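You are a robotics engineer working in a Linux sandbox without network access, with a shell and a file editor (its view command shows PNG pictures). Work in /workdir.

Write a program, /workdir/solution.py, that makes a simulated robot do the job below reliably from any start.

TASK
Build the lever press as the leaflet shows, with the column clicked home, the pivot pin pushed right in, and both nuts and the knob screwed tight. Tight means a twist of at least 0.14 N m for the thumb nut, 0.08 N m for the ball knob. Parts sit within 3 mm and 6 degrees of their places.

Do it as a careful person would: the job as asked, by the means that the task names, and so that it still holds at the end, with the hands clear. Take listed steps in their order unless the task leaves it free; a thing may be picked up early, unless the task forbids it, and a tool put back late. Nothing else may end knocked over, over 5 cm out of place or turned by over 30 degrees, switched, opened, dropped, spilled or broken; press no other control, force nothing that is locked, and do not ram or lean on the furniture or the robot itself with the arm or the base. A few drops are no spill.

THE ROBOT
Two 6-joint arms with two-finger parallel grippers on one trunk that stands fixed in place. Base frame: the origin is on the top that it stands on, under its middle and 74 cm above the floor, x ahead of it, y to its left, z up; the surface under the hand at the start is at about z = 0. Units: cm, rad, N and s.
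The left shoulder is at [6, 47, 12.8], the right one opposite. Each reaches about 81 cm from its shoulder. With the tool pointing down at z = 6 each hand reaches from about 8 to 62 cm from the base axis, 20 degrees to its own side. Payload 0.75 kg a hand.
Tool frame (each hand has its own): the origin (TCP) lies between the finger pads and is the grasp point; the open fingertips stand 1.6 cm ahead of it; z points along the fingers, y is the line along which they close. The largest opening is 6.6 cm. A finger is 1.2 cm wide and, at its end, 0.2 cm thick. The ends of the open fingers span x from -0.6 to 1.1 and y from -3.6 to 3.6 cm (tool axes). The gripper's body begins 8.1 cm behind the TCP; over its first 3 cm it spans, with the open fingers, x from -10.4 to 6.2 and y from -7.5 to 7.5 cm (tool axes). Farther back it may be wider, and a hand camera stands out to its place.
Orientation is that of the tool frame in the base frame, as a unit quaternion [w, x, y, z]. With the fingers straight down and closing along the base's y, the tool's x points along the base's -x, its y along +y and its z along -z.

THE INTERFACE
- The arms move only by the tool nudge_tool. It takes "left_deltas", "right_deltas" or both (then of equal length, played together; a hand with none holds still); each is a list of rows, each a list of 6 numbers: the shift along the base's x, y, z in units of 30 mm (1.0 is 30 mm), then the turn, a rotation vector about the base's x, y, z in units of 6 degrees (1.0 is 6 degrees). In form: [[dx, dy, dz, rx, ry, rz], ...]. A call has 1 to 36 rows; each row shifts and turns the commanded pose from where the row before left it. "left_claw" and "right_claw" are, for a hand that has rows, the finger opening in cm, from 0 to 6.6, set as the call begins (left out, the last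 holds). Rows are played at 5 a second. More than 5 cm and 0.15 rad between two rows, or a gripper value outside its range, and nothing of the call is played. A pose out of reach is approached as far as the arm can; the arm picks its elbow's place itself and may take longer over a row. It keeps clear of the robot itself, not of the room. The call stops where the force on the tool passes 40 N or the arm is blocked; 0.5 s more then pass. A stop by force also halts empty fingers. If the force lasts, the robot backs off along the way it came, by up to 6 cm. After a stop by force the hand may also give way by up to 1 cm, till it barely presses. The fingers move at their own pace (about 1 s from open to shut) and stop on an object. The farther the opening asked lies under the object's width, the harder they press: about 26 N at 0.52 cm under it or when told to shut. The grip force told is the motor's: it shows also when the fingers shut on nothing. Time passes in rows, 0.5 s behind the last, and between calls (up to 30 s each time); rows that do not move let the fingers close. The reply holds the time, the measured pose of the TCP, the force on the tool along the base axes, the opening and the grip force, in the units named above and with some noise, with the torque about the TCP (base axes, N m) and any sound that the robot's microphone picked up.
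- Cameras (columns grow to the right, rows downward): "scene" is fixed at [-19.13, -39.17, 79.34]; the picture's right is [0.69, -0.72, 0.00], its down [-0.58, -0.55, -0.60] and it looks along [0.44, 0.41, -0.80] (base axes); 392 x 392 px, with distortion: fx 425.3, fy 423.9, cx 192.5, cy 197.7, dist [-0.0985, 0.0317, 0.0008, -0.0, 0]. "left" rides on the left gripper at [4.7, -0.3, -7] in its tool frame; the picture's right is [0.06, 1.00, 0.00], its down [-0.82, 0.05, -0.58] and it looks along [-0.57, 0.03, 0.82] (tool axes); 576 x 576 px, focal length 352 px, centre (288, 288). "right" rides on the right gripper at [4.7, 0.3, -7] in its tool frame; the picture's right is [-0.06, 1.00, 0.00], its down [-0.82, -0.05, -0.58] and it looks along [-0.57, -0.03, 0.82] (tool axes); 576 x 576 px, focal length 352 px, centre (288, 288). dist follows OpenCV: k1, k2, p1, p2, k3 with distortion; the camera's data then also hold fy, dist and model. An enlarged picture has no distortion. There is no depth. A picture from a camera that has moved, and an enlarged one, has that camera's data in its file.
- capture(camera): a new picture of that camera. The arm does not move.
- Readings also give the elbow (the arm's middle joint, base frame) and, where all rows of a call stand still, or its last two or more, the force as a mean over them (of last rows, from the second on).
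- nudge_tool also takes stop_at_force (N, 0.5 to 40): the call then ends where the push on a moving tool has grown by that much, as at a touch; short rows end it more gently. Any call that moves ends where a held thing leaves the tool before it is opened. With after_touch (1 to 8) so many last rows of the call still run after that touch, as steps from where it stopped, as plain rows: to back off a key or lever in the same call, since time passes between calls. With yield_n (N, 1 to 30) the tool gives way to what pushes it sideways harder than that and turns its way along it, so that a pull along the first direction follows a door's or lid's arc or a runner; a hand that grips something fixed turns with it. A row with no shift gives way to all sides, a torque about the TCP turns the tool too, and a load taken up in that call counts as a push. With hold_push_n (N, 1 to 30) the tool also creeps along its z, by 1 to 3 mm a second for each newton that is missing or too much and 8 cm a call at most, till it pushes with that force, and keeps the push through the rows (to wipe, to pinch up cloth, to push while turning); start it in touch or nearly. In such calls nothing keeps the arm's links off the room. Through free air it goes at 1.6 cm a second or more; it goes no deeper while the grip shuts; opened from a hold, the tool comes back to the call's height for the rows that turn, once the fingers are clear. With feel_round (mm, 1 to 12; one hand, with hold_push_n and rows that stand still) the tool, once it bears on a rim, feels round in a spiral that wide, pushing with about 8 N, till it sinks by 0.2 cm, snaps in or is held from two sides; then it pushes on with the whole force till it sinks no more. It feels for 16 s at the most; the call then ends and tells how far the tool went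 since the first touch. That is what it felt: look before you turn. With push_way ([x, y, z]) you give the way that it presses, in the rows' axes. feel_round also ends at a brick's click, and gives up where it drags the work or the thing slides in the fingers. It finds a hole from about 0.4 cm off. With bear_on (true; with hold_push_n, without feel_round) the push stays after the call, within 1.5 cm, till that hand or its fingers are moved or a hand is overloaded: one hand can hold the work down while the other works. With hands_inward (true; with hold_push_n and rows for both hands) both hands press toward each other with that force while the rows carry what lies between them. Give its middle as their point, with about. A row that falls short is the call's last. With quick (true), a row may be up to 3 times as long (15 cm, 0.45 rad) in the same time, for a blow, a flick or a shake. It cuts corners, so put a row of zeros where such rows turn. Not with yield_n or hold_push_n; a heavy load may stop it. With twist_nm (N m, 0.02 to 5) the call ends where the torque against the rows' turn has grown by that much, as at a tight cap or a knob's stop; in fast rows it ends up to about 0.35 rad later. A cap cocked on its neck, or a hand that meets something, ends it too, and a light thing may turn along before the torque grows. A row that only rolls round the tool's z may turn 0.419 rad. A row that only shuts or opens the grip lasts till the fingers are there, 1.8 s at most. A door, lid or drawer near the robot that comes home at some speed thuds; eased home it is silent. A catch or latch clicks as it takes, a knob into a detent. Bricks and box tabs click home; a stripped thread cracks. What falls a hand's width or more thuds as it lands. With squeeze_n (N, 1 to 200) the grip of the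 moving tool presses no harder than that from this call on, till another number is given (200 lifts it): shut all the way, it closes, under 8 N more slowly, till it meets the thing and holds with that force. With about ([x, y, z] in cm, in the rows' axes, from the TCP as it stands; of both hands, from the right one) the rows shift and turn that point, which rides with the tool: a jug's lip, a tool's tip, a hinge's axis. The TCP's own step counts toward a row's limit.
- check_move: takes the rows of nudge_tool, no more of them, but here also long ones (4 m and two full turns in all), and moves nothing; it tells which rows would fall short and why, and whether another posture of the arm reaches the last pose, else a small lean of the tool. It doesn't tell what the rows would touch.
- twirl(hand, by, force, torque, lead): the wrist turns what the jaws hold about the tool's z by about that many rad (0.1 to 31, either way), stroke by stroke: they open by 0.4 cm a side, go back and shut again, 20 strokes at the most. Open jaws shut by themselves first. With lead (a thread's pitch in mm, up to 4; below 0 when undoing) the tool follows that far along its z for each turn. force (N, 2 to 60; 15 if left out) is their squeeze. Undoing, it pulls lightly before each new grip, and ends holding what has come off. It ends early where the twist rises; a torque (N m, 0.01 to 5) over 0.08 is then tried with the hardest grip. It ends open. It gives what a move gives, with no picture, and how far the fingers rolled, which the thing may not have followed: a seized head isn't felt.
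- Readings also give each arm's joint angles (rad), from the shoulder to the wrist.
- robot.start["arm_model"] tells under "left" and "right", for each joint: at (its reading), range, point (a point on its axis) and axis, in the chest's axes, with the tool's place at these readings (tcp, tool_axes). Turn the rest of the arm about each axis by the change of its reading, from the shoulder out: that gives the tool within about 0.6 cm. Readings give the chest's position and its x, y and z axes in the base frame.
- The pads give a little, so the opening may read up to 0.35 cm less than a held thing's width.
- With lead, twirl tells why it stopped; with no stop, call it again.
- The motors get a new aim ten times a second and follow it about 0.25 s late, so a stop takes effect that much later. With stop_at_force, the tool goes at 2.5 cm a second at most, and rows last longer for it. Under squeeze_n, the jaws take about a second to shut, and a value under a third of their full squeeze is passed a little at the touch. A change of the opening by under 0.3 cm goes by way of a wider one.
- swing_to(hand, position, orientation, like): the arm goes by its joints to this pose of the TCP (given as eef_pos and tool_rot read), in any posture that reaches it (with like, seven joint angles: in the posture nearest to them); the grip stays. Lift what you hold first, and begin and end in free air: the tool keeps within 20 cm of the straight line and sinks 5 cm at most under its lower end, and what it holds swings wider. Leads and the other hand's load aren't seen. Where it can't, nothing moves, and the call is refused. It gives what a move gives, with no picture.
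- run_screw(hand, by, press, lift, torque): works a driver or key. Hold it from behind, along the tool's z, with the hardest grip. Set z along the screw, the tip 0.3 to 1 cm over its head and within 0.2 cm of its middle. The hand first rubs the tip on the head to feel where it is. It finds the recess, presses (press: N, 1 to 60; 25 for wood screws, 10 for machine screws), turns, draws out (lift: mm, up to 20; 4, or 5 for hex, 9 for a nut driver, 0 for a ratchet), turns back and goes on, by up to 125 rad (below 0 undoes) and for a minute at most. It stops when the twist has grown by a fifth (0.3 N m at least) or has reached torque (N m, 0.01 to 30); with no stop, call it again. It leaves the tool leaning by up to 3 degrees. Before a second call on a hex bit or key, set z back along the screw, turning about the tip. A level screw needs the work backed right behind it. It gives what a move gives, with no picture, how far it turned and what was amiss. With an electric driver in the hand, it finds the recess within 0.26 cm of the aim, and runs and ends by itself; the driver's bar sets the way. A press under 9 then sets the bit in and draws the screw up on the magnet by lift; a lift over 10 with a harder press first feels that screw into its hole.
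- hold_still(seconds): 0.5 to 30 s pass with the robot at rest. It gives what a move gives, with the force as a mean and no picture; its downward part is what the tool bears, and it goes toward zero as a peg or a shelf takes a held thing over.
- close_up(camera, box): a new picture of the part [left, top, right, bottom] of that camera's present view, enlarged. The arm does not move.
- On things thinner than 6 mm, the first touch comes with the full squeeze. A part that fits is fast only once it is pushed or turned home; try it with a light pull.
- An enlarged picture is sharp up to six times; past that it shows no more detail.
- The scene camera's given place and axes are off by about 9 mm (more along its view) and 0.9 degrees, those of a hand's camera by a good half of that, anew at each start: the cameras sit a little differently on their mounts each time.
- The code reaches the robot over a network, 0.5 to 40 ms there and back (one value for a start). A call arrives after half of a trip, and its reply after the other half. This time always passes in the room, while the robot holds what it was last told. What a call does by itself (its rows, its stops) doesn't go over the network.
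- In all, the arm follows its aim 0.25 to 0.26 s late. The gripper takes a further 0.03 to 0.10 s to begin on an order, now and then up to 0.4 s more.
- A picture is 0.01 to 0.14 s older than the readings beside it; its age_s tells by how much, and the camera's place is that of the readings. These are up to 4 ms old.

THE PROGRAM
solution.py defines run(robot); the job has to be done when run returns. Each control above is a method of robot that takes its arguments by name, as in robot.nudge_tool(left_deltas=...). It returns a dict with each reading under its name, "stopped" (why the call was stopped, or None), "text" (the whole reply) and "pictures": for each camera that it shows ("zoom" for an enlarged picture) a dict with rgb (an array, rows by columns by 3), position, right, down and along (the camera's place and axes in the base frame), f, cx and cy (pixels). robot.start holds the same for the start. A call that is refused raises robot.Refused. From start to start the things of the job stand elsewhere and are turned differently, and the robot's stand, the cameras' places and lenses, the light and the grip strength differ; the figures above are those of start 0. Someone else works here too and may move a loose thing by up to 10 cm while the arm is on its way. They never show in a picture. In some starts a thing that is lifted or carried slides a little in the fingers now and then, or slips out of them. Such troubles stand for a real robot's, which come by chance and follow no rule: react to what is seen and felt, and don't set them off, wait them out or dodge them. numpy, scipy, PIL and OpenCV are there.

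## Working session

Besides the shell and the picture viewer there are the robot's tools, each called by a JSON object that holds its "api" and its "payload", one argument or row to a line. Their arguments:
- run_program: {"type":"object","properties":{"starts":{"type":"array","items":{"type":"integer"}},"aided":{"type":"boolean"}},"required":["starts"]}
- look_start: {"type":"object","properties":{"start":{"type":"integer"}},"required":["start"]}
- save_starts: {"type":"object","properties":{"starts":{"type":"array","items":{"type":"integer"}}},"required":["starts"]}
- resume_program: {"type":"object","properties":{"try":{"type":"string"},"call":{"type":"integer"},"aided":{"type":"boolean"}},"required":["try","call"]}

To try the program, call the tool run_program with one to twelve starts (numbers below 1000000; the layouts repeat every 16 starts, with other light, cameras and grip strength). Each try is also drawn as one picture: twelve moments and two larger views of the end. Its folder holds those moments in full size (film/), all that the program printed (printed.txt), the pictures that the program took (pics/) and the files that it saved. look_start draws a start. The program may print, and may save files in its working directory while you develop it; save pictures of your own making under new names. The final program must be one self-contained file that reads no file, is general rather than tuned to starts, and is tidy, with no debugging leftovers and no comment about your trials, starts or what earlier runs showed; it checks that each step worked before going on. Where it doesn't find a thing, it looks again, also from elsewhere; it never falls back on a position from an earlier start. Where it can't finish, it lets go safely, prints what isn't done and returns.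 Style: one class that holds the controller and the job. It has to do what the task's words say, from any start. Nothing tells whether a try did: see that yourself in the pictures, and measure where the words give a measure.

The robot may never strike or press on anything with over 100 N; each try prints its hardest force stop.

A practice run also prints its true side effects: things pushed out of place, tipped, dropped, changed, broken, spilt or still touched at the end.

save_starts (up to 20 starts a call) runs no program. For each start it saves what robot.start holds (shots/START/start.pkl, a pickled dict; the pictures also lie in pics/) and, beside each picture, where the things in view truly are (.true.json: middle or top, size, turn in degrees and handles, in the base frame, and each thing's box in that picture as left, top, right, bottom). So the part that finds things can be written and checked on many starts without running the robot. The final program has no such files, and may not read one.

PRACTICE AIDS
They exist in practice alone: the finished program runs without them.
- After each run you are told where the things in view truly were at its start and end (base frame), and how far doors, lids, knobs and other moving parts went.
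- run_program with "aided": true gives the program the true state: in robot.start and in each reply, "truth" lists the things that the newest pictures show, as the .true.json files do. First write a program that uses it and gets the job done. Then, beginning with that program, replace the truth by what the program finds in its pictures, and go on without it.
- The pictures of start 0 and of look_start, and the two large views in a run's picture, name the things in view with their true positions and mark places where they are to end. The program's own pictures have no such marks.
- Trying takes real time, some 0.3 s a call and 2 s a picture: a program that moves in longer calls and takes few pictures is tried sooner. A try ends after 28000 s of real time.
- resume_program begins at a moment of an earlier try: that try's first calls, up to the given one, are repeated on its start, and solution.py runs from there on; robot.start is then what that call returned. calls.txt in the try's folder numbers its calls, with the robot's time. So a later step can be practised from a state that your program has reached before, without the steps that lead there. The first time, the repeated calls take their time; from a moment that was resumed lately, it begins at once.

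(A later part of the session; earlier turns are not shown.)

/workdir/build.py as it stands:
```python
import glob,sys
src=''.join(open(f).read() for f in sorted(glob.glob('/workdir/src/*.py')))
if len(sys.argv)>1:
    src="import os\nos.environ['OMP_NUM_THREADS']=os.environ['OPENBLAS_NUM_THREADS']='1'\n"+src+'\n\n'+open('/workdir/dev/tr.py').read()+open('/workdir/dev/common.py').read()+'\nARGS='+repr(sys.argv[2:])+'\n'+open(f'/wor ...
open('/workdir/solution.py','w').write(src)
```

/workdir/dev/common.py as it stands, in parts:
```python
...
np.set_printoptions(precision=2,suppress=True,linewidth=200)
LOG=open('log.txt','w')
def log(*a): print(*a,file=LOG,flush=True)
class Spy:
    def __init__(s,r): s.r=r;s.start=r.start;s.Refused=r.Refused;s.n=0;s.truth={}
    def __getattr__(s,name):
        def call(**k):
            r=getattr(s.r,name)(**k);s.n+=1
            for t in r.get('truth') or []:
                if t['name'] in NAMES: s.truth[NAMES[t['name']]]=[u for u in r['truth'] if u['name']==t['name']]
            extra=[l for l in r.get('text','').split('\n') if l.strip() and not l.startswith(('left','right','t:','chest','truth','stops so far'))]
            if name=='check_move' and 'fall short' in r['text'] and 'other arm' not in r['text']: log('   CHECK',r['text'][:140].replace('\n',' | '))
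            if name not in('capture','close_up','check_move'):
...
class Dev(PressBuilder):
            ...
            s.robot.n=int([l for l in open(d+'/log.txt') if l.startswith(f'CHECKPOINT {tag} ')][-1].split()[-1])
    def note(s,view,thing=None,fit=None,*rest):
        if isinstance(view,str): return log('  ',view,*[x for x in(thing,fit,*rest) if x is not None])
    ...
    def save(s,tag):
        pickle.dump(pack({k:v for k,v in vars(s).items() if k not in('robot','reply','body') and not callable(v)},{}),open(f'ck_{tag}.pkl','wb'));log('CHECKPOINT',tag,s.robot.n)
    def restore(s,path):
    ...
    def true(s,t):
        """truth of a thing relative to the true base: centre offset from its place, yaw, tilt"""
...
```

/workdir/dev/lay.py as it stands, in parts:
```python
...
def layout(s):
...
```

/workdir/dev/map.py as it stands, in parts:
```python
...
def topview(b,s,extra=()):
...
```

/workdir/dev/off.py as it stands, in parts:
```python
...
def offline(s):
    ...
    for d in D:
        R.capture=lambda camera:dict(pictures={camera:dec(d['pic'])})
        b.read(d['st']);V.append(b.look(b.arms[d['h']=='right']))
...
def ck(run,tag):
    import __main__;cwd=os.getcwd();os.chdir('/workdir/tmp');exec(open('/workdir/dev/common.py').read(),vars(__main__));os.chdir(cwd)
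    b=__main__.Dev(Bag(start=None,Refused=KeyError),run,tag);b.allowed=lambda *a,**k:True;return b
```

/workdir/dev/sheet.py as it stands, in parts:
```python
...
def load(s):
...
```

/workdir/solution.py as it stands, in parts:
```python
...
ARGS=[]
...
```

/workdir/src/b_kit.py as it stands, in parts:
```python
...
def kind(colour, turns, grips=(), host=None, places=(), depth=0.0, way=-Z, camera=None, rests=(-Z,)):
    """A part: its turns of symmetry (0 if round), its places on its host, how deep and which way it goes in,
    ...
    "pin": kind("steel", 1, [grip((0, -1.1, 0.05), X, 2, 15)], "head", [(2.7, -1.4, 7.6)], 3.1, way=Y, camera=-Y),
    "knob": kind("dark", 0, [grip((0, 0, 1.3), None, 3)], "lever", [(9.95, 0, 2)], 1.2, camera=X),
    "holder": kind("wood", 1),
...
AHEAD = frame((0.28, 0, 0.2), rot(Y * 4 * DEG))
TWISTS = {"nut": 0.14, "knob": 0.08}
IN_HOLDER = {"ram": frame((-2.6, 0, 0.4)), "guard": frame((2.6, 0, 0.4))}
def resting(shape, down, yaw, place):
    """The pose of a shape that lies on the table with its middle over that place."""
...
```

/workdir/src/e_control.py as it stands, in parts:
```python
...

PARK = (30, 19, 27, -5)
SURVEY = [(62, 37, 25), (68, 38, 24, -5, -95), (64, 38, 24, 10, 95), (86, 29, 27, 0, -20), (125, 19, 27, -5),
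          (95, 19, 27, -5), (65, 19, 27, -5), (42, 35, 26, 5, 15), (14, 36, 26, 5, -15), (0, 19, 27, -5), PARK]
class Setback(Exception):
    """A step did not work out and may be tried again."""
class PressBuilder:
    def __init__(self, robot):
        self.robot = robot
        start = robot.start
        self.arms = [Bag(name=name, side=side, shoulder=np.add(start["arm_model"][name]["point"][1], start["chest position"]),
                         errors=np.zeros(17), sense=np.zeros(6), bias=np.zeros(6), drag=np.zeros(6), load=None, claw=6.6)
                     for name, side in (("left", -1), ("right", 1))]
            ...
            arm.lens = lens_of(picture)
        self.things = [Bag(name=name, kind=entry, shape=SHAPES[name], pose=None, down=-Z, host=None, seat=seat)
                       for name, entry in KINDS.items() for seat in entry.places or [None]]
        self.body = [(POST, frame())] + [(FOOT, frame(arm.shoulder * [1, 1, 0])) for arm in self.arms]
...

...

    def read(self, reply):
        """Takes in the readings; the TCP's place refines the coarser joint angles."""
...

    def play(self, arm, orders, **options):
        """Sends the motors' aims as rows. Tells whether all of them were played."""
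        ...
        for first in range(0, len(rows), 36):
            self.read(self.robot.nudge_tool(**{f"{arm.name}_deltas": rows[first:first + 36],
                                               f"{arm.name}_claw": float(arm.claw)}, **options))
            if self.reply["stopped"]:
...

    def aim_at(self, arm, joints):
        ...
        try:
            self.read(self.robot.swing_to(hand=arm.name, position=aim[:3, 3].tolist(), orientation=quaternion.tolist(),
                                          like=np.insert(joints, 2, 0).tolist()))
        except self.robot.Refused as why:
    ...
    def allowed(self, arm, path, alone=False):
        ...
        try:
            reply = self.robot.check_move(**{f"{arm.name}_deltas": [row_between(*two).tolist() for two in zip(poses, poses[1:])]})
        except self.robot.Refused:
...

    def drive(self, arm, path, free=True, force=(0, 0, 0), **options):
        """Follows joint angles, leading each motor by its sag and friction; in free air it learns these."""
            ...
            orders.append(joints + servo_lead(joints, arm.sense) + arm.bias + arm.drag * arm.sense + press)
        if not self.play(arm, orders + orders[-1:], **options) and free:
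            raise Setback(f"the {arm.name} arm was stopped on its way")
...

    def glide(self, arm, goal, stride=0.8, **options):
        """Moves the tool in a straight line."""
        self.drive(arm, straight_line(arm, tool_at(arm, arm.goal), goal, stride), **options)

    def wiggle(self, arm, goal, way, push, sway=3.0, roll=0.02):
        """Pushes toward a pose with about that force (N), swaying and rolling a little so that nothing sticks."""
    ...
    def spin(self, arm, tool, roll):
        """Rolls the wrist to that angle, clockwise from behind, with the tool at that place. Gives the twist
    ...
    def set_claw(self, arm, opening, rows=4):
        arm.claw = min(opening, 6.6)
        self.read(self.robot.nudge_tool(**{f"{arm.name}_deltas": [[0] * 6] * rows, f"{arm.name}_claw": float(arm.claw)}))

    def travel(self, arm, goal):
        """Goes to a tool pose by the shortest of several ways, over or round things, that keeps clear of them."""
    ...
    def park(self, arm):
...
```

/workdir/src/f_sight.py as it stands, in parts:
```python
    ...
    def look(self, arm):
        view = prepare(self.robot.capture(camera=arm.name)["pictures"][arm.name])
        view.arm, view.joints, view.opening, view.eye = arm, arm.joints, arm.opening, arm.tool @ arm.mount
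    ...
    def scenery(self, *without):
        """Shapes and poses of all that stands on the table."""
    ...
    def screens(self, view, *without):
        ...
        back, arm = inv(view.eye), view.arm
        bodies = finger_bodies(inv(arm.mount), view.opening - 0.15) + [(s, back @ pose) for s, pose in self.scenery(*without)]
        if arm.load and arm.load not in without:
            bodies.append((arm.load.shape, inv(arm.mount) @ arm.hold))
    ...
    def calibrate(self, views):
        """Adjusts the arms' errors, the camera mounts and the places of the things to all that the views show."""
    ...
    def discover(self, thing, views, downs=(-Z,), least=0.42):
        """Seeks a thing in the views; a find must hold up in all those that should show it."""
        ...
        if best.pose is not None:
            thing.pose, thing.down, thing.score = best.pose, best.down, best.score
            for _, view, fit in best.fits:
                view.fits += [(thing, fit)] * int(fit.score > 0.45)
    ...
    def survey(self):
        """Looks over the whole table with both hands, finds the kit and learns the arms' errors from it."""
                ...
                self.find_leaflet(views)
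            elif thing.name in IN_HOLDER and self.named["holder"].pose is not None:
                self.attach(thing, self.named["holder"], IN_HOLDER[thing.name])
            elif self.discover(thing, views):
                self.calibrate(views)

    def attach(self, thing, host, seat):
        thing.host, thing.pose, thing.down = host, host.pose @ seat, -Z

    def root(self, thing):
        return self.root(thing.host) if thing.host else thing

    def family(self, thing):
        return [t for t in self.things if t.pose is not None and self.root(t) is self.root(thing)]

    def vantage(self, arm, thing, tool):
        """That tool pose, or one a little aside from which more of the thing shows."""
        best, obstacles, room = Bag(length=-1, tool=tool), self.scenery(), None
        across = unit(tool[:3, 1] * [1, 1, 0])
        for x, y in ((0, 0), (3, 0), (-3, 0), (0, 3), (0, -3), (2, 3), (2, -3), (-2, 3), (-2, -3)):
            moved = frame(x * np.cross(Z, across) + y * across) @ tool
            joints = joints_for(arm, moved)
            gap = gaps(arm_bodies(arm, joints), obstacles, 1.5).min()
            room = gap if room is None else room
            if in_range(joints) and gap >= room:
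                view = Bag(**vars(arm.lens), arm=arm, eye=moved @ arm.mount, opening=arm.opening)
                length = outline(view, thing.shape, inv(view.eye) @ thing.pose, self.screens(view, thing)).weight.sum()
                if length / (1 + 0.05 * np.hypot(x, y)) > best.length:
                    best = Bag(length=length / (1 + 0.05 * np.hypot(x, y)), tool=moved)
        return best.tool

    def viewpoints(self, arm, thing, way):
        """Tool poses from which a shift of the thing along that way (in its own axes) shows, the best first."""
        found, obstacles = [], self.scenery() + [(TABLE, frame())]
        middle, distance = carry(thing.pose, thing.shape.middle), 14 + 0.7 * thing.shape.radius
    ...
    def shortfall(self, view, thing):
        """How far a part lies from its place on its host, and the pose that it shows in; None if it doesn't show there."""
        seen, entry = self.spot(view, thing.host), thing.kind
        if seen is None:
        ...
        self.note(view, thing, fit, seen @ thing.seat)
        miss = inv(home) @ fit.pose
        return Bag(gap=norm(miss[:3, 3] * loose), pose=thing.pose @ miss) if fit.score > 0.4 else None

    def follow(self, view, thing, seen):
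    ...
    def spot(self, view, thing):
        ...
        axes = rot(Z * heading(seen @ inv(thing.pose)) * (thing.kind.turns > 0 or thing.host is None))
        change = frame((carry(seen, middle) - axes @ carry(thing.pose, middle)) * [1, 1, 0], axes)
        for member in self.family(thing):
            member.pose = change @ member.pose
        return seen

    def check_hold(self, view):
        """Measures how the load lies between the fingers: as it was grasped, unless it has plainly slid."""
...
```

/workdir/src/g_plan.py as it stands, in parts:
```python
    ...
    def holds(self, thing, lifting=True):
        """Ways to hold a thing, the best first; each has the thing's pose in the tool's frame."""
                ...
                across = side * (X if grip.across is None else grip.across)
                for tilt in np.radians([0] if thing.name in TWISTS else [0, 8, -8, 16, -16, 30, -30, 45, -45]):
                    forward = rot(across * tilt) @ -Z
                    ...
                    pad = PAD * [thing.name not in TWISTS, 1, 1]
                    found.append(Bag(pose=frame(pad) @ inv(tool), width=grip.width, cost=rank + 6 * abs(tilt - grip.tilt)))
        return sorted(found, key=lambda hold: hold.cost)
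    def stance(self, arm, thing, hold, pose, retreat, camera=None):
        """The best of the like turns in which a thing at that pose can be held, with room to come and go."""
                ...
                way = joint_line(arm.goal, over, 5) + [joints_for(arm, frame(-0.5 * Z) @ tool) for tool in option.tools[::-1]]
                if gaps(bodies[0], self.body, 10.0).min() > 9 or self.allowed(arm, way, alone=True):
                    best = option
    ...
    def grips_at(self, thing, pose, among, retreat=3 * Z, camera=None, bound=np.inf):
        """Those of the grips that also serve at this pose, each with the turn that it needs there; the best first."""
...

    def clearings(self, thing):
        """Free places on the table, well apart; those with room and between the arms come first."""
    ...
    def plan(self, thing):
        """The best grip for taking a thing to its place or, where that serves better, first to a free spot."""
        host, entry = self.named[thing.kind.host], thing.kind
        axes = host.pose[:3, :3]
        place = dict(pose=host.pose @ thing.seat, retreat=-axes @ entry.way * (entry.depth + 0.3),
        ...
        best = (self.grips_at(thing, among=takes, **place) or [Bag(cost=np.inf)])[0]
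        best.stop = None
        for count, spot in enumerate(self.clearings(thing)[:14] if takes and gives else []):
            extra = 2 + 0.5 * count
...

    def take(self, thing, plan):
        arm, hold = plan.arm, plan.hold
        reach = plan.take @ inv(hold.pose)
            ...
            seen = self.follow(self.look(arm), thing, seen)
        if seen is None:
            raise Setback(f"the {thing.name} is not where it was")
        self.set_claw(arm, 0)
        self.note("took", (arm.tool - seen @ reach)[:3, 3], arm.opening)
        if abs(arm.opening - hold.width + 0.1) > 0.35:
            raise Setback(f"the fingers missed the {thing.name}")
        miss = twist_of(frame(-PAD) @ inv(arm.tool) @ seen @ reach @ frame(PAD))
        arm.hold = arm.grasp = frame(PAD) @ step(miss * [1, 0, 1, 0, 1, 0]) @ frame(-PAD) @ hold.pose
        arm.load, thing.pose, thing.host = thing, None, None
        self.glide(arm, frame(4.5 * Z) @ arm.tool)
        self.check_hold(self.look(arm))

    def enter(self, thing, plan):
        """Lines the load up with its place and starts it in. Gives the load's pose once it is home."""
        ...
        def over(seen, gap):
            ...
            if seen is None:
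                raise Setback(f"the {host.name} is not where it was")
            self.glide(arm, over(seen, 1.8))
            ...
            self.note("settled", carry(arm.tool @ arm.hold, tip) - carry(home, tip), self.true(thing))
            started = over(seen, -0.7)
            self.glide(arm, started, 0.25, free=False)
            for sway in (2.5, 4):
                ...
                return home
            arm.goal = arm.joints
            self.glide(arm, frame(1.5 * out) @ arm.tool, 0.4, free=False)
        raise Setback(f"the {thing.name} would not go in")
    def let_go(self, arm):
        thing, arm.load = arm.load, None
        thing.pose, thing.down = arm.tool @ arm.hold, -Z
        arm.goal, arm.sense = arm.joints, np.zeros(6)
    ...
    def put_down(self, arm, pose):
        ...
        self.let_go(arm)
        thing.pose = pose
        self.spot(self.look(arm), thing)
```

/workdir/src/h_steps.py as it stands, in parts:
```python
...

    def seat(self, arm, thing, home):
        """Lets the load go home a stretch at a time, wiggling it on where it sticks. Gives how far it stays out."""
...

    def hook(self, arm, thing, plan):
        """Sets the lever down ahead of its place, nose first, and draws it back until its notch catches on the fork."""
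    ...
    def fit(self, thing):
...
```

```bash
cd /workdir && python3 - <<'E'
p='src/b_kit.py';s=open(p).read()
s=s.replace('[grip((0, 0, 1.3), None, 3)]','[grip((0, 0, 1.25), None, 2.9)]')
open(p,'w').write(s)

p='src/e_control.py';s=open(p).read()
s=s.replace('''        self.robot = robot
''','''        self.robot, self.clicked = robot, False
''')
s=s.replace("load=None, claw=6.6)","load=None, claw=6.6, exit=0 * Z)")
s=s.replace('''pose=None, down=-Z, host=None, seat=seat)
''','''seat=seat, pose=None, down=-Z, host=None,
                           lost=False, done=False, gap=np.inf, turned=0.0, tried=[])
''')
s=s.replace('''    def read(self, reply):''','''    def ask(self, control, **arguments):
        """Calls the robot and listens for the column's catch."""
        reply = getattr(self.robot, control)(**arguments)
        self.clicked |= any(sound in reply["text"].partition("heard")[2] for sound in ("snap", "click"))
        return reply

    def read(self, reply):''')
s=s.replace('''self.read(self.robot.nudge_tool(**{f"{arm.name}_deltas": rows[first:first + 36],
                                               f"{arm.name}_claw": float(arm.claw)}, **options))''','''self.read(self.ask("nudge_tool", **{f"{arm.name}_deltas": rows[first:first + 36], f"{arm.name}_claw": arm.claw}))''')
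s=s.replace('''self.read(self.robot.swing_to(hand=arm.name, position=aim[:3, 3].tolist(), orientation=quaternion.tolist(),
                                          like=''','''self.read(self.ask("swing_to", hand=arm.name, position=aim[:3, 3].tolist(), orientation=quaternion.tolist(),
                               like=''')
s=s.replace('self.robot.check_move(**','self.ask("check_move", **')
s=s.replace('''        arm.claw = min(opening, 6.6)
        self.read(self.robot.nudge_tool(**{f"{arm.name}_deltas": [[0] * 6] * rows, f"{arm.name}_claw": float(arm.claw)}))''','''        arm.claw = float(min(opening, 6.6))
        self.read(self.ask("nudge_tool", **{f"{arm.name}_deltas": [[0] * 6] * rows, f"{arm.name}_claw": arm.claw}))''')
s=s.replace("def play(self, arm, orders, **options):","def play(self, arm, orders):")
s=s.replace("force=(0, 0, 0), **options):","force=(0, 0, 0)):").replace("orders + orders[-1:], **options)","orders + orders[-1:])")
s=s.replace("def glide(self, arm, goal, stride=0.8, **options):","def glide(self, arm, goal, stride=0.8, free=True):").replace("goal, stride), **options)","goal, stride), free)")
open(p,'w').write(s)

p='src/f_sight.py';s=open(p).read()
s=s.replace('self.robot.capture(camera=arm.name)','self.ask("capture", camera=arm.name)')
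s=s.replace('''        bodies = finger_bodies(inv(arm.mount), view.opening - 0.15) + [(s, back @ pose) for s, pose in self.scenery(*without)]
''','''        standing = self.scenery(*without, *(thing for thing in self.things if self.root(thing).lost))
        bodies = finger_bodies(inv(arm.mount), view.opening - 0.15) + [(shape, back @ pose) for shape, pose in standing]
''')
s=s.replace('''            thing.pose, thing.down, thing.score = best.pose, best.down, best.score
''','''            self.move_to(thing, best.pose)
            thing.down, thing.lost = best.down, False
            self.note("found", thing.name, round(best.score, 2), best.down, best.pose[:3, 3])
''')
s=s.replace('''            elif thing.name in IN_HOLDER and self.named["holder"].pose is not None:
                self.attach(thing, self.named["holder"], IN_HOLDER[thing.name])
            elif self.discover(thing, views):
                self.calibrate(views)
''','''            elif thing.name in IN_HOLDER and self.named["holder"].pose is not None:
                self.attach(thing, self.named["holder"], IN_HOLDER[thing.name])
            elif self.discover(thing, views):
                self.calibrate(views)

    def seek(self, thing):
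        """Looks for a thing again, first near where it last was and then all over the table."""
        near = np.array([25, 0, 0]) if thing.pose is None else thing.pose[:3, 3] * [1, 1, 0]
        outlooks = [(arm, frame(3 * Z) @ polar_pose(arm, *entry)) for arm in self.arms for entry in SURVEY]
        views = []
        for arm, tool in sorted(outlooks, key=lambda outlook: norm(carry(outlook[1], (-10, 0, 27)) - near)):
            try:
                self.park(self.arms[arm is self.arms[0]])
                self.set_claw(arm, 6.6, 1)
                self.travel(arm, tool)
            except Setback:
                continue
            views.append(self.look(arm))
            if len(views) > 1 and self.discover(thing, views[-3:], thing.kind.rests, 0.5):
                return
        raise Setback(f"the {thing.name} is nowhere to be seen")

    def lose(self, thing):
        self.root(thing).lost = True
        return Setback(f"the {thing.name} is not where it was")

    def move_to(self, thing, pose):
        """Notes a new pose for a thing and for all that is joined to it."""
        for member in self.family(thing):
            if member is not thing:
                member.pose = pose @ inv(thing.pose) @ member.pose
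        thing.pose = pose
''')
s=s.replace('''        change = frame((carry(seen, middle) - axes @ carry(thing.pose, middle)) * [1, 1, 0], axes)
        for member in self.family(thing):
            member.pose = change @ member.pose
''','''        self.move_to(thing, frame((carry(seen, middle) - axes @ carry(thing.pose, middle)) * [1, 1, 0], axes) @ thing.pose)
''')
s=s.replace('''        """How far a part lies from its place on its host, and the pose that it shows in; None if it doesn't show there."""''','''        """How far a part lies from its place on its host; endless if it doesn't show there."""''')
s=s.replace('''        if seen is None:
            return None
        home, screens''','''        if seen is None:
            return np.inf
        home, screens''')
s=s.replace('''        miss = inv(home) @ fit.pose
        return Bag(gap=norm(miss[:3, 3] * loose), pose=thing.pose @ miss) if fit.score > 0.4 else None
''','''        return norm((inv(home) @ fit.pose)[:3, 3] * loose) if fit.score > 0.4 else np.inf

    def inspect(self, arm, thing, glance=True):
        """Measures how far a part is from home: at a glance or, where that leaves doubt, from where it shows best."""
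        self.attach(thing, self.named[thing.kind.host], thing.seat)
        found = [self.shortfall(self.look(arm), thing)] if glance else []
        if not glance or found[0] > 0.1:
            self.glide(arm, frame(2 * Z) @ arm.tool)
            self.set_claw(arm, 6.6, 1)
            for tool in self.viewpoints(arm, thing, X if thing.name == "lever" else thing.kind.way)[:9:4]:
                self.travel(arm, tool)
                found.append(self.shortfall(self.look(arm), thing))
                if found[-1] < SEATED or np.isfinite(found).sum() > 1:
                    break
        thing.gap = min(found, default=np.inf)
        self.note("gap", np.array(found), self.true(thing))
        if thing.gap == np.inf:
            thing.host, thing.lost = None, True
        else:
            thing.pose = thing.pose @ frame(-thing.gap * thing.kind.way * (thing.gap > SEATED))
''')
open(p,'w').write(s)
p='src/e_control.py';s=open(p).read()
s=s.replace("PARK = (30","SEATED = 0.16\nPARK = (30")
open(p,'w').write(s)

p='src/g_plan.py';s=open(p).read()
s=s.replace('''np.radians([0] if thing.name in TWISTS else [0, 8,''','''np.radians([0, 8,''')
s=s.replace('''width=grip.width, cost=rank + 6 * abs(tilt - grip.tilt)))''','''width=grip.width, tilt=tilt, key=(rank, side, tilt),
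                                     cost=rank + 6 * abs(tilt - grip.tilt) + 0.7 * thing.tried.count((rank, side, tilt))))''')
s=s.replace("gaps(bodies[0], self.body, 10.0)","gaps(bodies[0], self.body[1:], 10.0)")
old=s[s.index('        host, entry = self.named[thing.kind.host], thing.kind\n        axes'):s.index("        best.stop = None")]
s=s.replace(old,'''        entry, grips = thing.kind, self.grips(thing)
        takes, gives = self.grips_at(thing, thing.pose, grips), self.fitting(thing, grips)
        best = (self.fitting(thing, takes) or [Bag(cost=np.inf)])[0]
''')
s=s.replace('''self.clearings(thing)[:14] if takes and gives else []''','''self.clearings(thing)[:14] if takes and gives and thing.name not in IN_HOLDER else []''')
s=s.replace('''    def clearings(self, thing):''','''    def grips(self, thing, lifting=True):
        return [Bag(arm=arm, hold=hold, cost=hold.cost, turns=[]) for hold in self.holds(thing, lifting) for arm in self.arms]

    def fitting(self, thing, among, bound=np.inf):
        """Those of the grips with which a part can be put in its place."""
        host, entry = self.named[thing.kind.host], thing.kind
        axes = host.pose[:3, :3]
        among = [grip for grip in among if thing.name not in TWISTS or grip.hold.tilt == 0]
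        return self.grips_at(thing, host.pose @ thing.seat, among, -axes @ entry.way * (entry.depth + 0.3),
                             None if entry.camera is None else axes @ entry.camera, bound)

    def awkwardness(self, pose):
        """How hard the press would be to build with its base at that pose."""
        base, before, total = self.named["base"], [thing.pose for thing in self.things], 0.0
        base.pose = pose
        for thing in self.things:
            if thing.kind.host:
                place, start = self.named[thing.kind.host].pose @ thing.seat, pose if thing.pose is None else thing.pose
                own = min(self.arms, key=lambda arm: norm(start[:3, 3] - arm.shoulder))
                cost = 0.3 * norm(place[:3, 3] - own.shoulder)
                for grip in self.grips(thing):
                    if grip.arm is not own:
                        grip.cost += 9 if thing.name in IN_HOLDER else 2
                    cost = min([cost] + [found.cost for found in self.fitting(thing, [grip], cost)])
                thing.pose, total = place, total + cost ** 2 / 8
        for thing, old in zip(self.things, before):
            thing.pose = old
        return total

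    def base_route(self):
        """Free steps that slide the base to where the press is easier to build; none if it stands well enough."""
        base = self.named["base"]
        obstacles = self.scenery(base)
        need = np.minimum(gaps([(base.shape, base.pose)], obstacles), 1.8) - 0.1
        best = Bag(cost=self.awkwardness(base.pose) - 3, cell=(0, 0, 0), route=[])
        border, met = [best], {best.cell}
        for _ in range(6):
            here = min(border, key=lambda node: node.cost, default=best)
            border = [node for node in border if node is not here]
            for move in np.vstack([np.eye(3), -np.eye(3)]):
                x, y, yaw = cell = tuple(here.cell + move)
                pose = frame((3 * x, 3 * y, 0)) @ base.pose @ turn(Z * 0.3 * yaw)
                if cell not in met and (gaps([(base.shape, pose)], obstacles) > need).all():
                    border.append(Bag(cost=self.awkwardness(pose) + 0.7 * len(here.route), cell=cell, route=[*here.route, pose]))
                met.add(cell)
            best = min([best, *border], key=lambda node: node.cost)
            if all(node.cost > best.cost + 2 for node in border):
                break
        return best.route

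    def clearings(self, thing):''')
s=s.replace('''    def take(self, thing, plan):
''','''    def grasp(self, thing, plan):
''')
s=s.replace('''        if seen is None:
            raise Setback(f"the {thing.name} is not where it was")
        self.set_claw(arm, 0)
''','''        if seen is None:
            raise self.lose(thing)
        if norm((arm.tool - seen @ reach)[:3, 3]) > 0.7:
            raise Setback(f"the fingers did not get round the {thing.name}")
        self.set_claw(arm, 0)
''')
s=s.replace('''        arm.load, thing.pose, thing.host = thing, None, None
        self.glide(arm, frame(4.5 * Z) @ arm.tool)
        self.check_hold(self.look(arm))
''','''        arm.load, thing.pose, thing.host = thing, None, None
''')
s=s.replace('''                raise Setback(f"the {host.name} is not where it was")''','''                raise self.lose(host)''')
s=s.replace('''            started = over(seen, -0.7)
''','''            started, arm.exit = over(seen, -0.7), out * (depth + 0.5)
''')
s=s.replace('''            arm.goal = arm.joints
            self.glide(arm, frame(1.5 * out)''','''            arm.goal, arm.exit = arm.joints, 0 * Z
            self.glide(arm, frame(1.5 * out)''')
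s=s.replace('''        thing, arm.load = arm.load, None
''','''        thing, arm.load, arm.exit = arm.load, None, 0 * Z
''')
s=s.replace('''        thing.pose = pose
        self.spot(self.look(arm), thing)
''','''        thing.pose = pose
        if self.spot(self.look(arm), thing) is None:
            raise self.lose(thing)
''')
open(p,'w').write(s)

p='src/h_steps.py';s=open(p).read()
s=s[s.index("    def seat(self"):s.index("    def hook(")]
s='''
    # ------------------------------------------------------------ the steps of the job

    def screw(self, arm, thing, home):
        """Runs the load down its thread in long strokes, then feels its way on until it is well tight."""
        width, tight, tool = arm.opening, TWISTS[thing.name] + 0.105, frame(0.3 * Z * (thing.turned == 0)) @ home
        limit, twist, firm = thing.turned + 60, 0.0, 0
        while firm < 2:
            if thing.turned > limit:
                raise Setback(f"the {thing.name} does not take on its thread")
            if arm.side * arm.goal[5] > 2.79:
                tool = home
                self.set_claw(arm, width + 1.0, 2)
                self.spin(arm, tool, -2.8)
                arm.bias[:5] += 0.4 * np.clip(arm.goal - arm.joints, -0.01, 0.01)[:5]
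                self.set_claw(arm, 0, 2)
                if abs(arm.opening - width) > 0.5:
                    raise Setback(f"the {thing.name} has left its stud")
            roll = arm.side * arm.goal[5]
            stride = min(max(33 - thing.turned, 0.06 if twist > 0.6 * tight else 0.2), 2.8 - roll)
            twist, thing.turned = self.spin(arm, tool, roll + stride), thing.turned + stride
            firm = (firm + 1) * (twist > tight)
            if twist > 0.1:
                self.note("@", round(thing.turned, 2), round(twist, 2), (arm.tool - home)[:3, 3], arm.opening, self.true(thing))

'''+s+'''    def click(self, arm, home):
        """Presses the column down, harder each time, until its catch is heard."""
        for push in (6, 10, 15, 20):
            if not self.clicked:
                self.wiggle(arm, frame(-0.2 * Z) @ home, -Z, push)

    def hook(self, arm, thing, ahead):
        """Sets the lever down ahead of its place, nose first, and draws it back until its notch catches on the fork."""
        if self.seat(arm, thing, frame(0.15 * Z) @ ahead @ inv(arm.hold)) > 0.3:
            raise Setback("the lever sticks in the fork")
        for shift in (0.5, 0.9, 1.3):
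            self.glide(arm, ahead @ frame((-shift, 0, -0.3)) @ inv(arm.hold), 0.15, free=False)
            self.note("hook", twist_of(AHEAD @ inv(ahead) @ arm.tool @ arm.hold), self.true(thing))
            if (inv(ahead) @ arm.tool @ arm.hold)[0, 3] > 0.55 - shift:
                break

    def push(self, arm, thing, home):
        """Pushes the pin on by stages, watching how far it has truly gone in, since the press leans when it sticks."""
        head = self.named[thing.kind.host]
        way, snags = head.pose[:3, :3] @ thing.kind.way, 0
        aim = gap = (home - arm.tool)[:3, 3] @ way
        while gap > SEATED or gap - aim < 0.75:
            if gap - aim > 0.9:
                snags, aim = snags + 1, gap - 0.4
                if snags > 4:
                    self.named["lever"].done = False
                    raise Setback("the pin sticks")
                self.wiggle(arm, frame(-aim * way) @ home, way, 2 + snags, 2 + 0.5 * snags)
            else:
                aim = max(aim - 1.0, min(aim - 0.25, -0.5))
                self.glide(arm, frame(-aim * way) @ home, 0.25, free=False)
            felt = (home - arm.tool)[:3, 3] @ way
            gap = min(self.shortfall(self.look(arm), thing), felt + 0.6)
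            self.note("push", np.array([aim, felt, gap]), self.true(thing))

    def slide_base(self):
        """Slides the base, which is too heavy to lift, to where the arms can best work on it."""
        base, route = self.named["base"], self.base_route()
        grips = self.grips_at(base, base.pose, self.grips(base, False)) if route else []
        for plan in grips:
            tools = [pose @ plan.turns[0] @ inv(plan.hold.pose) for pose in route]
            if all(in_range(joints_for(plan.arm, tool)) and gaps(hand_bodies(tool, 6), self.scenery(base)).min() > 0.5 for tool in tools):
                arm, plan.take = plan.arm, plan.turns[0]
                self.grasp(base, plan)
                level = frame(0.1 * Z - Z * (arm.tool @ arm.hold)[2, 3] * 0)
                for tool in tools:
                    self.glide(arm, level @ tool, 0.4, free=False)
                lag = np.clip(twist_of(inv(arm.tool) @ tools[-1]), -2, 2) * [1, 1, 0, 0, 0, 1]
                self.glide(arm, level @ tools[-1] @ step(0.8 * lag), 0.4, free=False)
                self.let_go(arm)
                self.note("slid", len(route), (base.pose - route[-1])[:3, 3], heading(base.pose @ inv(route[-1])) / DEG)
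                base.pose = resting(base.shape, -Z, heading(base.pose), carry(base.pose, base.shape.middle))
                if self.spot(self.look(arm), base) is None:
                    raise self.lose(base)
                return

    def advance(self, thing):
        """Takes a part one move nearer to being fitted: to a handier spot, or into its place."""
        started = thing.host is self.named[thing.kind.host] and thing.gap < thing.kind.depth - 0.3 and thing.name != "lever"
        plan = self.plan(thing)
        arm, way = plan.arm, self.named[thing.kind.host].pose[:3, :3] @ thing.kind.way
        self.note("=====", thing.name, arm.name, round(plan.cost, 1), round(plan.hold.tilt / DEG), plan.stop is not None and plan.stop[:2, 3], started)
        thing.tried.append(plan.hold.key)
        self.grasp(thing, plan)
        if started:
            home, arm.exit = frame(thing.gap * way) @ arm.tool @ arm.hold, -way * (thing.kind.depth + 0.5)
        else:
            self.glide(arm, frame(4.5 * Z) @ arm.tool)
            self.check_hold(self.look(arm))
            if plan.stop is not None:
                self.put_down(arm, plan.stop @ plan.give)
                thing.tried.pop()
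                return
            plan.give = AHEAD if thing.name == "lever" else plan.give
            home, thing.turned = self.enter(thing, plan), 0.0
        tool = home @ inv(arm.hold)
        if thing.name in TWISTS:
            self.screw(arm, thing, tool)
        elif thing.name == "lever":
            self.hook(arm, thing, home)
        elif thing.name == "pin":
            self.push(arm, thing, tool)
        elif self.seat(arm, thing, tool) > max(thing.kind.depth - 1.0, 0.35):
            raise Setback(f"the {thing.name} sticks on its way in")
        elif thing.name == "column":
            self.click(arm, tool)
        self.let_go(arm)
        self.inspect(arm, thing, thing.name != "lever")
        thing.done = thing.gap < SEATED and (self.clicked or thing.name != "column")
        if not thing.done:
            raise Setback(f"the {thing.name} is not home")
        self.save(thing.name)

    def free_hand(self, arm):
        """After a setback: leaves a screwed part on its stud, puts any other load down, and rises clear."""
        thing, arm.goal = arm.load, arm.joints
        if thing:
            self.set_claw(arm, 0)
            if arm.opening < 0.15:
                thing.lost = True
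                self.let_go(arm)
            elif thing.name in TWISTS and arm.exit.any():
                self.let_go(arm)
                self.inspect(arm, thing)
            else:
                self.glide(arm, frame(arm.exit) @ arm.tool, 0.4, free=False)
                arm.exit = 0 * Z
                self.put_down(arm, self.refuge(arm))
        elif arm.tool[2, 3] < 22:
            self.set_claw(arm, arm.opening + 1.0 * (arm.claw == 0), 2)
            self.drive(arm, joint_line(arm.goal, drawn_in(arm, arm.tool, arm.tool[2, 3] + 4, 70), 0.5), free=False)

    def refuge(self, arm):
        """A free spot on which the load can be stood as it is held."""
        thing, hold = arm.load, Bag(pose=arm.hold, width=arm.opening)
        for spot in self.clearings(thing):
            stances = [self.stance(arm, thing, hold, resting(thing.shape, -Z, yaw, spot), 3 * Z) for yaw in np.arange(6) * PI / 3]
            best = min(stances, key=lambda stance: stance.cost)
            if best.cost < 6:
                return best.pose
        raise Setback(f"there is nowhere to put the {thing.name} down")

    def build(self):
        parts = [thing for thing in self.things if thing.kind.host]
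        setbacks, troubled = [], False
        while (thing := next((part for part in parts if not part.done), None)) and setbacks.count(thing) < 6:
            try:
                for arm in self.arms * troubled:
                    self.free_hand(arm)
                troubled = False
                for needed in (self.named["base"], self.root(thing)):
                    if needed.lost or needed.pose is None:
                        self.seek(needed)
                if not self.named["base"].done:
                    self.named["base"].done = True
                    self.slide_base()
                self.advance(thing)
            except (Setback, self.robot.Refused) as why:
                print(f"Setback: {why}.")
                self.note("SETBACK", why)
                setbacks.append(thing)
                troubled = True
        print("Not done:", ", ".join(part.name for part in parts if not part.done))


def run(robot):
    builder = PressBuilder(robot)
    builder.survey()
    builder.build()
'''
s=s.replace("level = frame(0.1 * Z - Z * (arm.tool @ arm.hold)[2, 3] * 0)","level = frame(0.2 * Z)")
open(p,'w').write(s)
p='src/f_sight.py';s=open(p).read()
s=s.replace("seen, entry = self.spot(view, thing.host), thing.kind","seen, entry = self.spot(view, self.named[thing.kind.host]), thing.kind")
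open(p,'w').write(s)

p='dev/common.py';s=open(p).read()
s=s.replace('''            for t in r.get('truth') or []:
                if t['name'] in NAMES: s.truth''','''            for t in r.get('truth') or []:
                if t['name'] in NAMES: s.watch(t)
            for t in r.get('truth') or []:
                if t['name'] in NAMES: s.truth''')
s=s.replace('''    def __getattr__(s,name):''','''    def watch(s,t):
        n=NAMES[t['name']];L=s.seen.setdefault(n,[]);c=np.array(t['centre']);k=min(L,key=lambda k:norm(k[0]-c),default=None)
        held=any(a.load and a.load.name==n and norm(a.tool[:3,3]-c)<60 for a in s.b.arms)
        if k is None or n=='nut' and len(L)<2 and norm(k[0]-c)>1: return L.append([c,s.n,held,t['yaw']])
        if norm(k[0]-c)>.7 and not held and not k[2]: log('  MOVED',n,f'#{k[1]}..{s.n}',k[0],k[3],'->',c,t['yaw'],'tilt',t['tilt'],'tools',*[a.tool[:3,3].round() for a in s.b.arms])
        k[:]=c,s.n,held,t['yaw']
    def __getattr__(s,name):''')
s=s.replace("s.n=0;s.truth={}","s.n=0;s.truth={};s.seen={}")
s=s.replace('''    def note(s,view''','''        s.robot.b=s
    def note(s,view''',1)
s=s.replace("log('CHECKPOINT',tag,s.robot.n)","log('CHECKPOINT',tag,'real %.0f cpu %.0f'%(time.time()-T0,time.process_time()),s.robot.n)")
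s=s.replace("LOG=open","T0=time.time()\nLOG=open")
open(p,'w').write(s)
E
cat > dev/full.py <<'E'
def run(robot):
    if not ARGS: b=Dev(robot);b.survey();b.save('survey')
    else: b=Dev(robot,*ARGS[0].split(':'))
    try: b.build()
    except Exception: log(traceback.format_exc());print('CRASH')
    b.save('end')
E
sed -i "s/R.capture=lambda camera:dict(pictures/R.capture=lambda camera:dict(text='',pictures/" dev/off.py
cat > dev/br.py <<'E'
exec(open('/workdir/dev/map.py').read())
for s in map(int,sys.argv[1:]):
    b=layout(s);t0=time.time();B=b.named['base'];r=b.base_route();t1=time.time()-t0
    cv2.imwrite(f'/workdir/tmp/m{s}.png',topview(b,s,r[-1:])[...,::-1]);a0=b.awkwardness(B.pose);P=B.pose
    if r: B.pose=r[-1]
    out=['%.0f>%.0f'%(a0,b.awkwardness(B.pose))]
    for t in b.things:
        if not t.kind.host: continue
        if t.pose is not None:
            try: p=b.plan(t);out.append(t.name[:3]+':%s%s%.1f/%.0f'%(p.arm.name[0],'' if p.stop is None else '>',p.cost,p.hold.tilt/DEG))
            except Setback: out.append(t.name+':--')
        b.attach(t,b.named[t.kind.host],t.seat)
    print(s,round(t1),(B.pose-P)[:2,3],round(heading(B.pose@inv(P))/DEG),' '.join(out).replace('/0',''),flush=True)
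E
(python3 dev/br.py 0 1 2 3 4 5 6 7 > tmp/o1.txt &  python3 dev/br.py 8 9 10 11 12 13 14 15 > tmp/o2.txt; wait); cat tmp/o1.txt tmp/o2.txt
```

```text
0 28 [-6. -3.] -34 33>8 pla:l6.2/8 nut:l2.0 nut:l2.6 nes:l1.8 gua:r2.3 col:l0.3 hea:l>3.1 bus:r5.0 spr:r5.8/8 ram:r2.6/8 lev:r1.9 pin:r2.0/16 kno:r>4.4
1 24 [-12.   3.] 0 14>8 pla:l2.4 nut:l1.9 nut:l2.5 nes:l3.0/-8 gua:r2.7 col:l2.5/16 hea:l4.1/30 bus:r4.8 spr:r3.3/-16 ram:r1.5 lev:r1.5 pin:r2.6/16 kno:r>7.6/16
2 4 [0. 0.] 0 11>11 pla:r2.1 nut:l>3.9 nut:l>3.9 nes:r2.3 gua:r2.1 col:l>3.7/-8 hea:l>2.6 bus:r4.8 spr:r1.5 ram:r1.6 lev:r1.7 pin:r2.0/16 kno:r0.5
3 30 [-6. -3.] 0 18>8 pla:l2.1 nut:l1.9 nut:l2.2 nes:l1.8 gua:r2.5 col:l0.4 hea:l1.0 bus:r5.2 spr:r1.8 ram:r2.9/8 lev:r2.1 pin:r1.9/16 kno:r>5.0/8
4 24 [ 0. -3.] 0 16>8 pla:l4.9/8 nut:l2.0 nut:l>7.9/16 nes:l6.1/-8 gua:r2.8 col:l0.3 hea:l>2.7 bus:r7.0/16 spr:r1.8 ram:r3.2/16 lev:r2.8 pin:r2.1/16 kno:r>3.6
5 24 [-9. -3.] 0 23>8 pla:l2.2 nut:l2.0 nut:l2.3 nes:l2.3 gua:r2.2 col:l2.3/16 hea:l2.5/16 bus:r5.0 spr:r1.8 ram:r1.9 lev:r1.6 pin:r2.6/16 kno:r1.6
6 6 [0. 0.] 0 7>7 pla:l3.2 nut:l1.9 nut:l4.9 nes:l1.9 gua:r2.2 col:l0.2 hea:l0.6 bus:l4.9 spr:r1.4 ram:r2.4/-8 lev:r1.8 pin:r2.3/16 kno:r0.4
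7 30 [0. 0.] 0 10>10 pla:l2.1 nut:l2.1 nut:l2.1 nes:l1.9 gua:r3.2 col:l1.9/8 hea:l2.6/16 bus:r6.3 spr:r2.3 ram:r3.1/8 lev:r1.8 pin:r1.9/16 kno:r>3.4
8 16 [0. 0.] 0 8>8 pla:l>11.7/-45 nut:l2.1 nut:-- nes:l2.0 gua:r2.1 col:l0.4 hea:l>3.5 bus:r4.8 spr:r1.6 ram:r2.0/-8 lev:r3.0 pin:r2.3/16 kno:r0.3
9 11 [0. 0.] 0 9>9 pla:l2.3 nut:l>7.0/-8 nut:l4.8 nes:l2.8 gua:r2.2 col:l>2.2 hea:l>2.7 bus:r5.5/-16 spr:r1.7 ram:r1.4 lev:r1.5 pin:r1.9/16 kno:r>6.0/16
10 23 [  0. -12.] -17 13>6 pla:l2.1 nut:l2.0 nut:l3.7 nes:l1.8 gua:r2.3 col:l0.1 hea:l0.3 bus:r5.1/-16 spr:r1.4 ram:r1.6 lev:r2.8 pin:r2.0/16 kno:r0.2
11 8 [0. 0.] 0 14>14 pla:l>4.2 nut:l>4.0 nut:l>3.9 nes:l>3.9 gua:r2.2 col:l>2.1 hea:l>2.2 bus:l5.9/-30 spr:r2.5/-8 ram:r1.6 lev:r2.0 pin:r3.6 kno:r2.7
12 33 [-6. -3.] -34 46>9 pla:l2.3 nut:l1.9 nut:l2.1 nes:l5.6/8 gua:r2.1 col:l0.1 hea:l0.8 bus:r7.7/-30 spr:r1.4 ram:r2.1/-8 lev:r2.2 pin:r2.6/8 kno:r0.2
13 29 [-9. -3.] 34 18>7 pla:l2.1 nut:l1.8 nut:l2.6 nes:l1.8 gua:r2.3 col:l5.7/30 hea:l1.6/8 bus:r5.0 spr:r1.7 ram:r2.7/8 lev:r3.4/-16 pin:r2.0/16
14 11 [0. 0.] 0 7>7 pla:l2.2 nut:l1.9 nut:l2.2 nes:l1.9 gua:r2.2 col:l0.1 hea:l>6.2/30 bus:r4.8 spr:r1.4 ram:r1.9/-8 lev:r>4.2 pin:r>15.4/-45 kno:r0.4
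15 13 [-3. -3.] 0 24>18 pla:l>6.2 nut:l>4.0 nut:l>3.9 nes:r1.9 gua:r2.1 col:l1.5/-8 hea:l3.7/-30 bus:r5.4/-30 spr:r1.4 ram:r2.4/-8 lev:r>6.4/-16 pin:r3.0/8 kno:r0.4
```

```bash
cd /workdir && python3 build.py full && python3 -m pyflakes solution.py 2>/dev/null | head
```

```text
(no output)
```

{"api": "run_program", "payload": {
  "starts": [18,19,22,26],
  "aided": true
}}

```text
start 18: the program ran to its end; ended at 1164 s after 848 calls; force stops 0; side effects: none; picture: runs/047_start18/film.png
truly, at the start (base frame, cm): press base middle [38.7, -14.4, 1.9], turned 178.0 degrees; die plate middle [17.9, -9.4, 0.5], turned 157.0 degrees; brass nest middle [25.3, 5.4, 1.2], turned 171.0 degrees; press head middle [42.1, 32.4, 4.4], turned -171.0 degrees; guide bush middle [28.5, -48.1, 1.9], turned 152.0 degrees; return spring middle [15.8, -26.4, 1.1], turned 130.0 degrees; steel ram middle [41.1, -31.1, 5.2], turned -74.0 degrees; finger guard middle [42.6, -36.1, 3.4], turned -74.0 degrees; red lever middle [31.9, -30.7, 1.6], turned -93.0 degrees; pivot pin middle [26.6, -37.9, 0.9], turned -123.0 degrees; thumb nut middle [20.4, 11.3, 0.7], turned -71.0 degrees; thumb nut middle [26.4, 27.2, 0.7], turned -71.0 degrees; square column middle [46.4, 9.4, 5.6], turned -123.0 degrees; ball knob middle [18.3, -37.4, 1.4], turned 103.0 degrees; wooden holder middle [41.8, -33.6, 1.5], turned -74.0 degrees; leaflet middle [60.7, -14.8, 13.3], turned -89.0 degrees
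truly, at the end (base frame, cm): press base middle [38.7, -14.5, 1.9], turned 178.0 degrees; die plate middle [38.2, -14.5, 1.9], turned 178.0 degrees; brass nest middle [38.2, -14.5, 2.6], turned 178.0 degrees; press head middle [41.4, -14.5, 14.8], turned 178.0 degrees; guide bush middle [38.1, -14.4, 12.1], turned 160.0 degrees; return spring middle [38.1, -14.4, 14.6], turned 65.0 degrees; steel ram middle [38.1, -14.4, 11.9], turned -110.0 degrees; finger guard middle [32.3, -14.2, 4.4], turned -1.0 degrees; red lever middle [37.5, -14.3, 18.3], turned 176.0 degrees; pivot pin middle [41.9, -13.8, 17.9], turned 178.0 degrees; thumb nut middle [38.3, -11.2, 3.1], turned -152.0 degrees; thumb nut middle [38.1, -17.6, 3.1], turned -145.0 degrees; square column middle [44.7, -14.6, 7.0], turned -92.0 degrees; ball knob middle [31.9, -13.9, 19.9], turned 54.0 degrees; wooden holder middle [41.6, -33.7, 1.5], turned -74.0 degrees; leaflet middle [60.7, -14.8, 13.3], turned -89.0 degrees
Not done:

start 19: the program ran to its end; ended at 996 s after 716 calls; force stops 0; side effects: pr head is still touched; picture: runs/047_start19/film.png
truly, at the start (base frame, cm): press base middle [26.6, 3.0, 1.9], turned 35.0 degrees; die plate middle [52.4, 38.6, 0.5], turned -81.0 degrees; brass nest middle [18.0, 17.9, 1.2], turned 136.0 degrees; press head middle [28.3, 42.1, 4.4], turned -55.0 degrees; guide bush middle [21.6, -37.0, 1.9], turned 160.0 degrees; steel ram middle [37.9, -18.7, 5.2], turned -76.0 degrees; finger guard middle [39.2, -23.8, 3.4], turned -76.0 degrees; red lever middle [29.5, -17.4, 1.6], turned -96.0 degrees; pivot pin middle [34.7, -33.7, 0.9], turned -102.0 degrees; thumb nut middle [13.0, 17.5, 0.7], turned -90.0 degrees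; thumb nut middle [7.1, 31.1, 0.7], turned 5.0 degrees; square column middle [47.4, 25.2, 5.6], turned -121.0 degrees; ball knob middle [13.5, -33.8, 1.4], turned 43.0 degrees; wooden holder middle [38.5, -21.2, 1.5], turned -76.0 degrees; leaflet middle [58.2, -4.1, 13.3], turned -92.0 degrees
truly, at the end (base frame, cm): press base middle [20.2, -0.1, 1.9], turned 36.0 degrees; die plate middle [20.6, 0.2, 1.9], turned -144.0 degrees; press head middle [18.1, -1.6, 14.8], turned 36.0 degrees; guide bush middle [20.6, 0.3, 12.1], turned -18.0 degrees; return spring middle [20.6, 0.3, 14.6], turned 63.0 degrees; steel ram middle [20.6, 0.3, 11.9], turned 109.0 degrees; finger guard middle [25.5, 3.6, 4.4], turned 36.0 degrees; red lever middle [20.3, -0.1, 18.4], turned 36.0 degrees; pivot pin middle [34.7, -33.7, 0.9], turned -102.0 degrees; thumb nut middle [18.8, 2.8, 3.1], turned -156.0 degrees; thumb nut middle [22.5, -2.4, 3.1], turned -47.0 degrees; square column middle [15.4, -3.6, 7.0], turned -144.0 degrees; ball knob middle [13.5, -33.8, 1.4], turned 43.0 degrees; wooden holder middle [38.4, -21.3, 1.5], turned -76.0 degrees; leaflet middle [58.2, -4.1, 13.3], turned -92.0 degrees
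Setback: the lever is not home.
Setback: the fingers did not get round the lever.
Setback: the fingers missed the lever.
Setback: the fingers did not get round the lever.
Setback: the fingers did not get round the lever.
Setback: the fingers did not get round the lever.
Not done: lever, pin, knob

start 22: the program ran to its end; ended at 360 s after 244 calls; force stops 1, the hardest at 40 N; side effects: none; picture: runs/047_start22/film.png
truly, at the start (base frame, cm): press base middle [20.5, -0.4, 1.9], turned -158.0 degrees; die plate middle [-10.9, 36.6, 0.5], turned -156.0 degrees; brass nest middle [2.9, 28.4, 1.2], turned 47.0 degrees; press head middle [20.1, 24.3, 4.4], turned -96.0 degrees; guide bush middle [16.6, 11.7, 1.9], turned 119.0 degrees; return spring middle [40.9, -31.6, 1.1], turned 106.0 degrees; steel ram middle [30.5, -14.8, 5.2], turned -104.0 degrees; finger guard middle [29.3, -19.9, 3.4], turned -104.0 degrees; red lever middle [8.3, -17.8, 1.6], turned 180.0 degrees; thumb nut middle [11.2, 21.1, 0.7], turned -106.0 degrees; thumb nut middle [25.0, 37.3, 0.7], turned 78.0 degrees; square column middle [26.6, 30.1, 5.6], turned -61.0 degrees; ball knob middle [-0.1, -30.7, 1.4], turned -52.0 degrees; leaflet middle [46.4, 4.8, 13.3], turned -89.0 degrees; wooden holder middle [29.9, -17.4, 1.5], turned -104.0 degrees
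truly, at the end (base frame, cm): press base middle [20.6, -0.5, 1.9], turned -158.0 degrees; die plate middle [20.1, -0.6, 1.9], turned 23.0 degrees; brass nest middle [2.9, 28.4, 1.2], turned 47.0 degrees; press head middle [20.1, 24.3, 4.4], turned -96.0 degrees; guide bush middle [16.6, 11.7, 1.9], turned 119.0 degrees; return spring middle [40.9, -31.6, 1.1], turned 106.0 degrees; steel ram middle [30.5, -14.8, 5.2], turned -104.0 degrees; finger guard middle [29.3, -19.9, 3.4], turned -104.0 degrees; red lever middle [8.3, -17.8, 1.6], turned 180.0 degrees; pivot pin middle [11.6, -26.8, 0.9], turned -89.0 degrees; thumb nut middle [11.2, 21.1, 0.7], turned -106.0 degrees; thumb nut middle [18.9, 2.3, 3.1], turned 82.0 degrees; square column middle [26.6, 30.1, 5.6], turned -61.0 degrees; ball knob middle [-0.1, -30.7, 1.4], turned -52.0 degrees; wooden holder middle [29.9, -17.4, 1.5], turned -104.0 degrees; leaflet middle [46.4, 4.8, 13.3], turned -89.0 degrees
Setback: the left arm was stopped on its way.
Setback: there is no grip that takes the nut to its place.
Setback: there is no grip that takes the nut to its place.
Setback: there is no grip that takes the nut to its place.
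Setback: there is no grip that takes the nut to its place.
Setback: there is no grip that takes the nut to its place.
Setback: there is no grip that takes the nut to its place.
Not done: nut, nest, guard, column, head, bush, spring, ram, lever, pin, knob

start 26: the program ran to its end; ended at 1196 s after 857 calls; force stops 0; side effects: none; picture: runs/047_start26/film.png
truly, at the start (base frame, cm): press base middle [16.0, 10.4, 1.9], turned -112.0 degrees; die plate middle [37.4, 9.6, 0.5], turned 56.0 degrees; brass nest middle [33.2, 35.3, 1.2], turned -86.0 degrees; press head middle [34.1, 24.1, 4.4], turned -87.0 degrees; guide bush middle [28.5, 1.5, 1.9], turned 5.0 degrees; return spring middle [30.7, -6.7, 1.1], turned -20.0 degrees; steel ram middle [40.1, -26.2, 5.2], turned -113.0 degrees; finger guard middle [38.1, -31.0, 3.4], turned -113.0 degrees; red lever middle [27.2, -16.6, 1.6], turned -112.0 degrees; pivot pin middle [16.4, -17.7, 0.9], turned -76.0 degrees; thumb nut middle [20.5, 33.4, 0.7], turned 73.0 degrees; thumb nut middle [20.2, 42.5, 0.7], turned 119.0 degrees; square column middle [43.0, 25.1, 5.6], turned -101.0 degrees; ball knob middle [25.1, -34.3, 1.4], turned -90.0 degrees; wooden holder middle [39.1, -28.6, 1.5], turned -113.0 degrees; leaflet middle [56.9, 5.3, 13.3], turned -93.0 degrees
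truly, at the end (base frame, cm): press base middle [16.2, -1.0, 1.9], turned -129.0 degrees; die plate middle [15.8, -1.4, 1.9], turned -129.0 degrees; brass nest middle [15.8, -1.4, 2.6], turned -129.0 degrees; press head middle [17.9, 1.0, 14.8], turned -129.0 degrees; guide bush middle [15.8, -1.4, 12.1], turned -69.0 degrees; return spring middle [15.8, -1.5, 14.6], turned -29.0 degrees; steel ram middle [15.8, -1.4, 11.9], turned -87.0 degrees; finger guard middle [12.1, -6.0, 4.4], turned -130.0 degrees; red lever middle [15.4, -1.9, 18.3], turned -131.0 degrees; pivot pin middle [17.6, 1.9, 18.0], turned -129.0 degrees; thumb nut middle [13.4, 0.6, 3.1], turned 4.0 degrees; thumb nut middle [18.3, -3.5, 3.1], turned 35.0 degrees; square column middle [20.0, 3.6, 7.0], turned -129.0 degrees; ball knob middle [11.6, -6.1, 19.9], turned -77.0 degrees; wooden holder middle [38.9, -28.8, 1.5], turned -113.0 degrees
Setback: the left arm has no clear way.
Not done:
```

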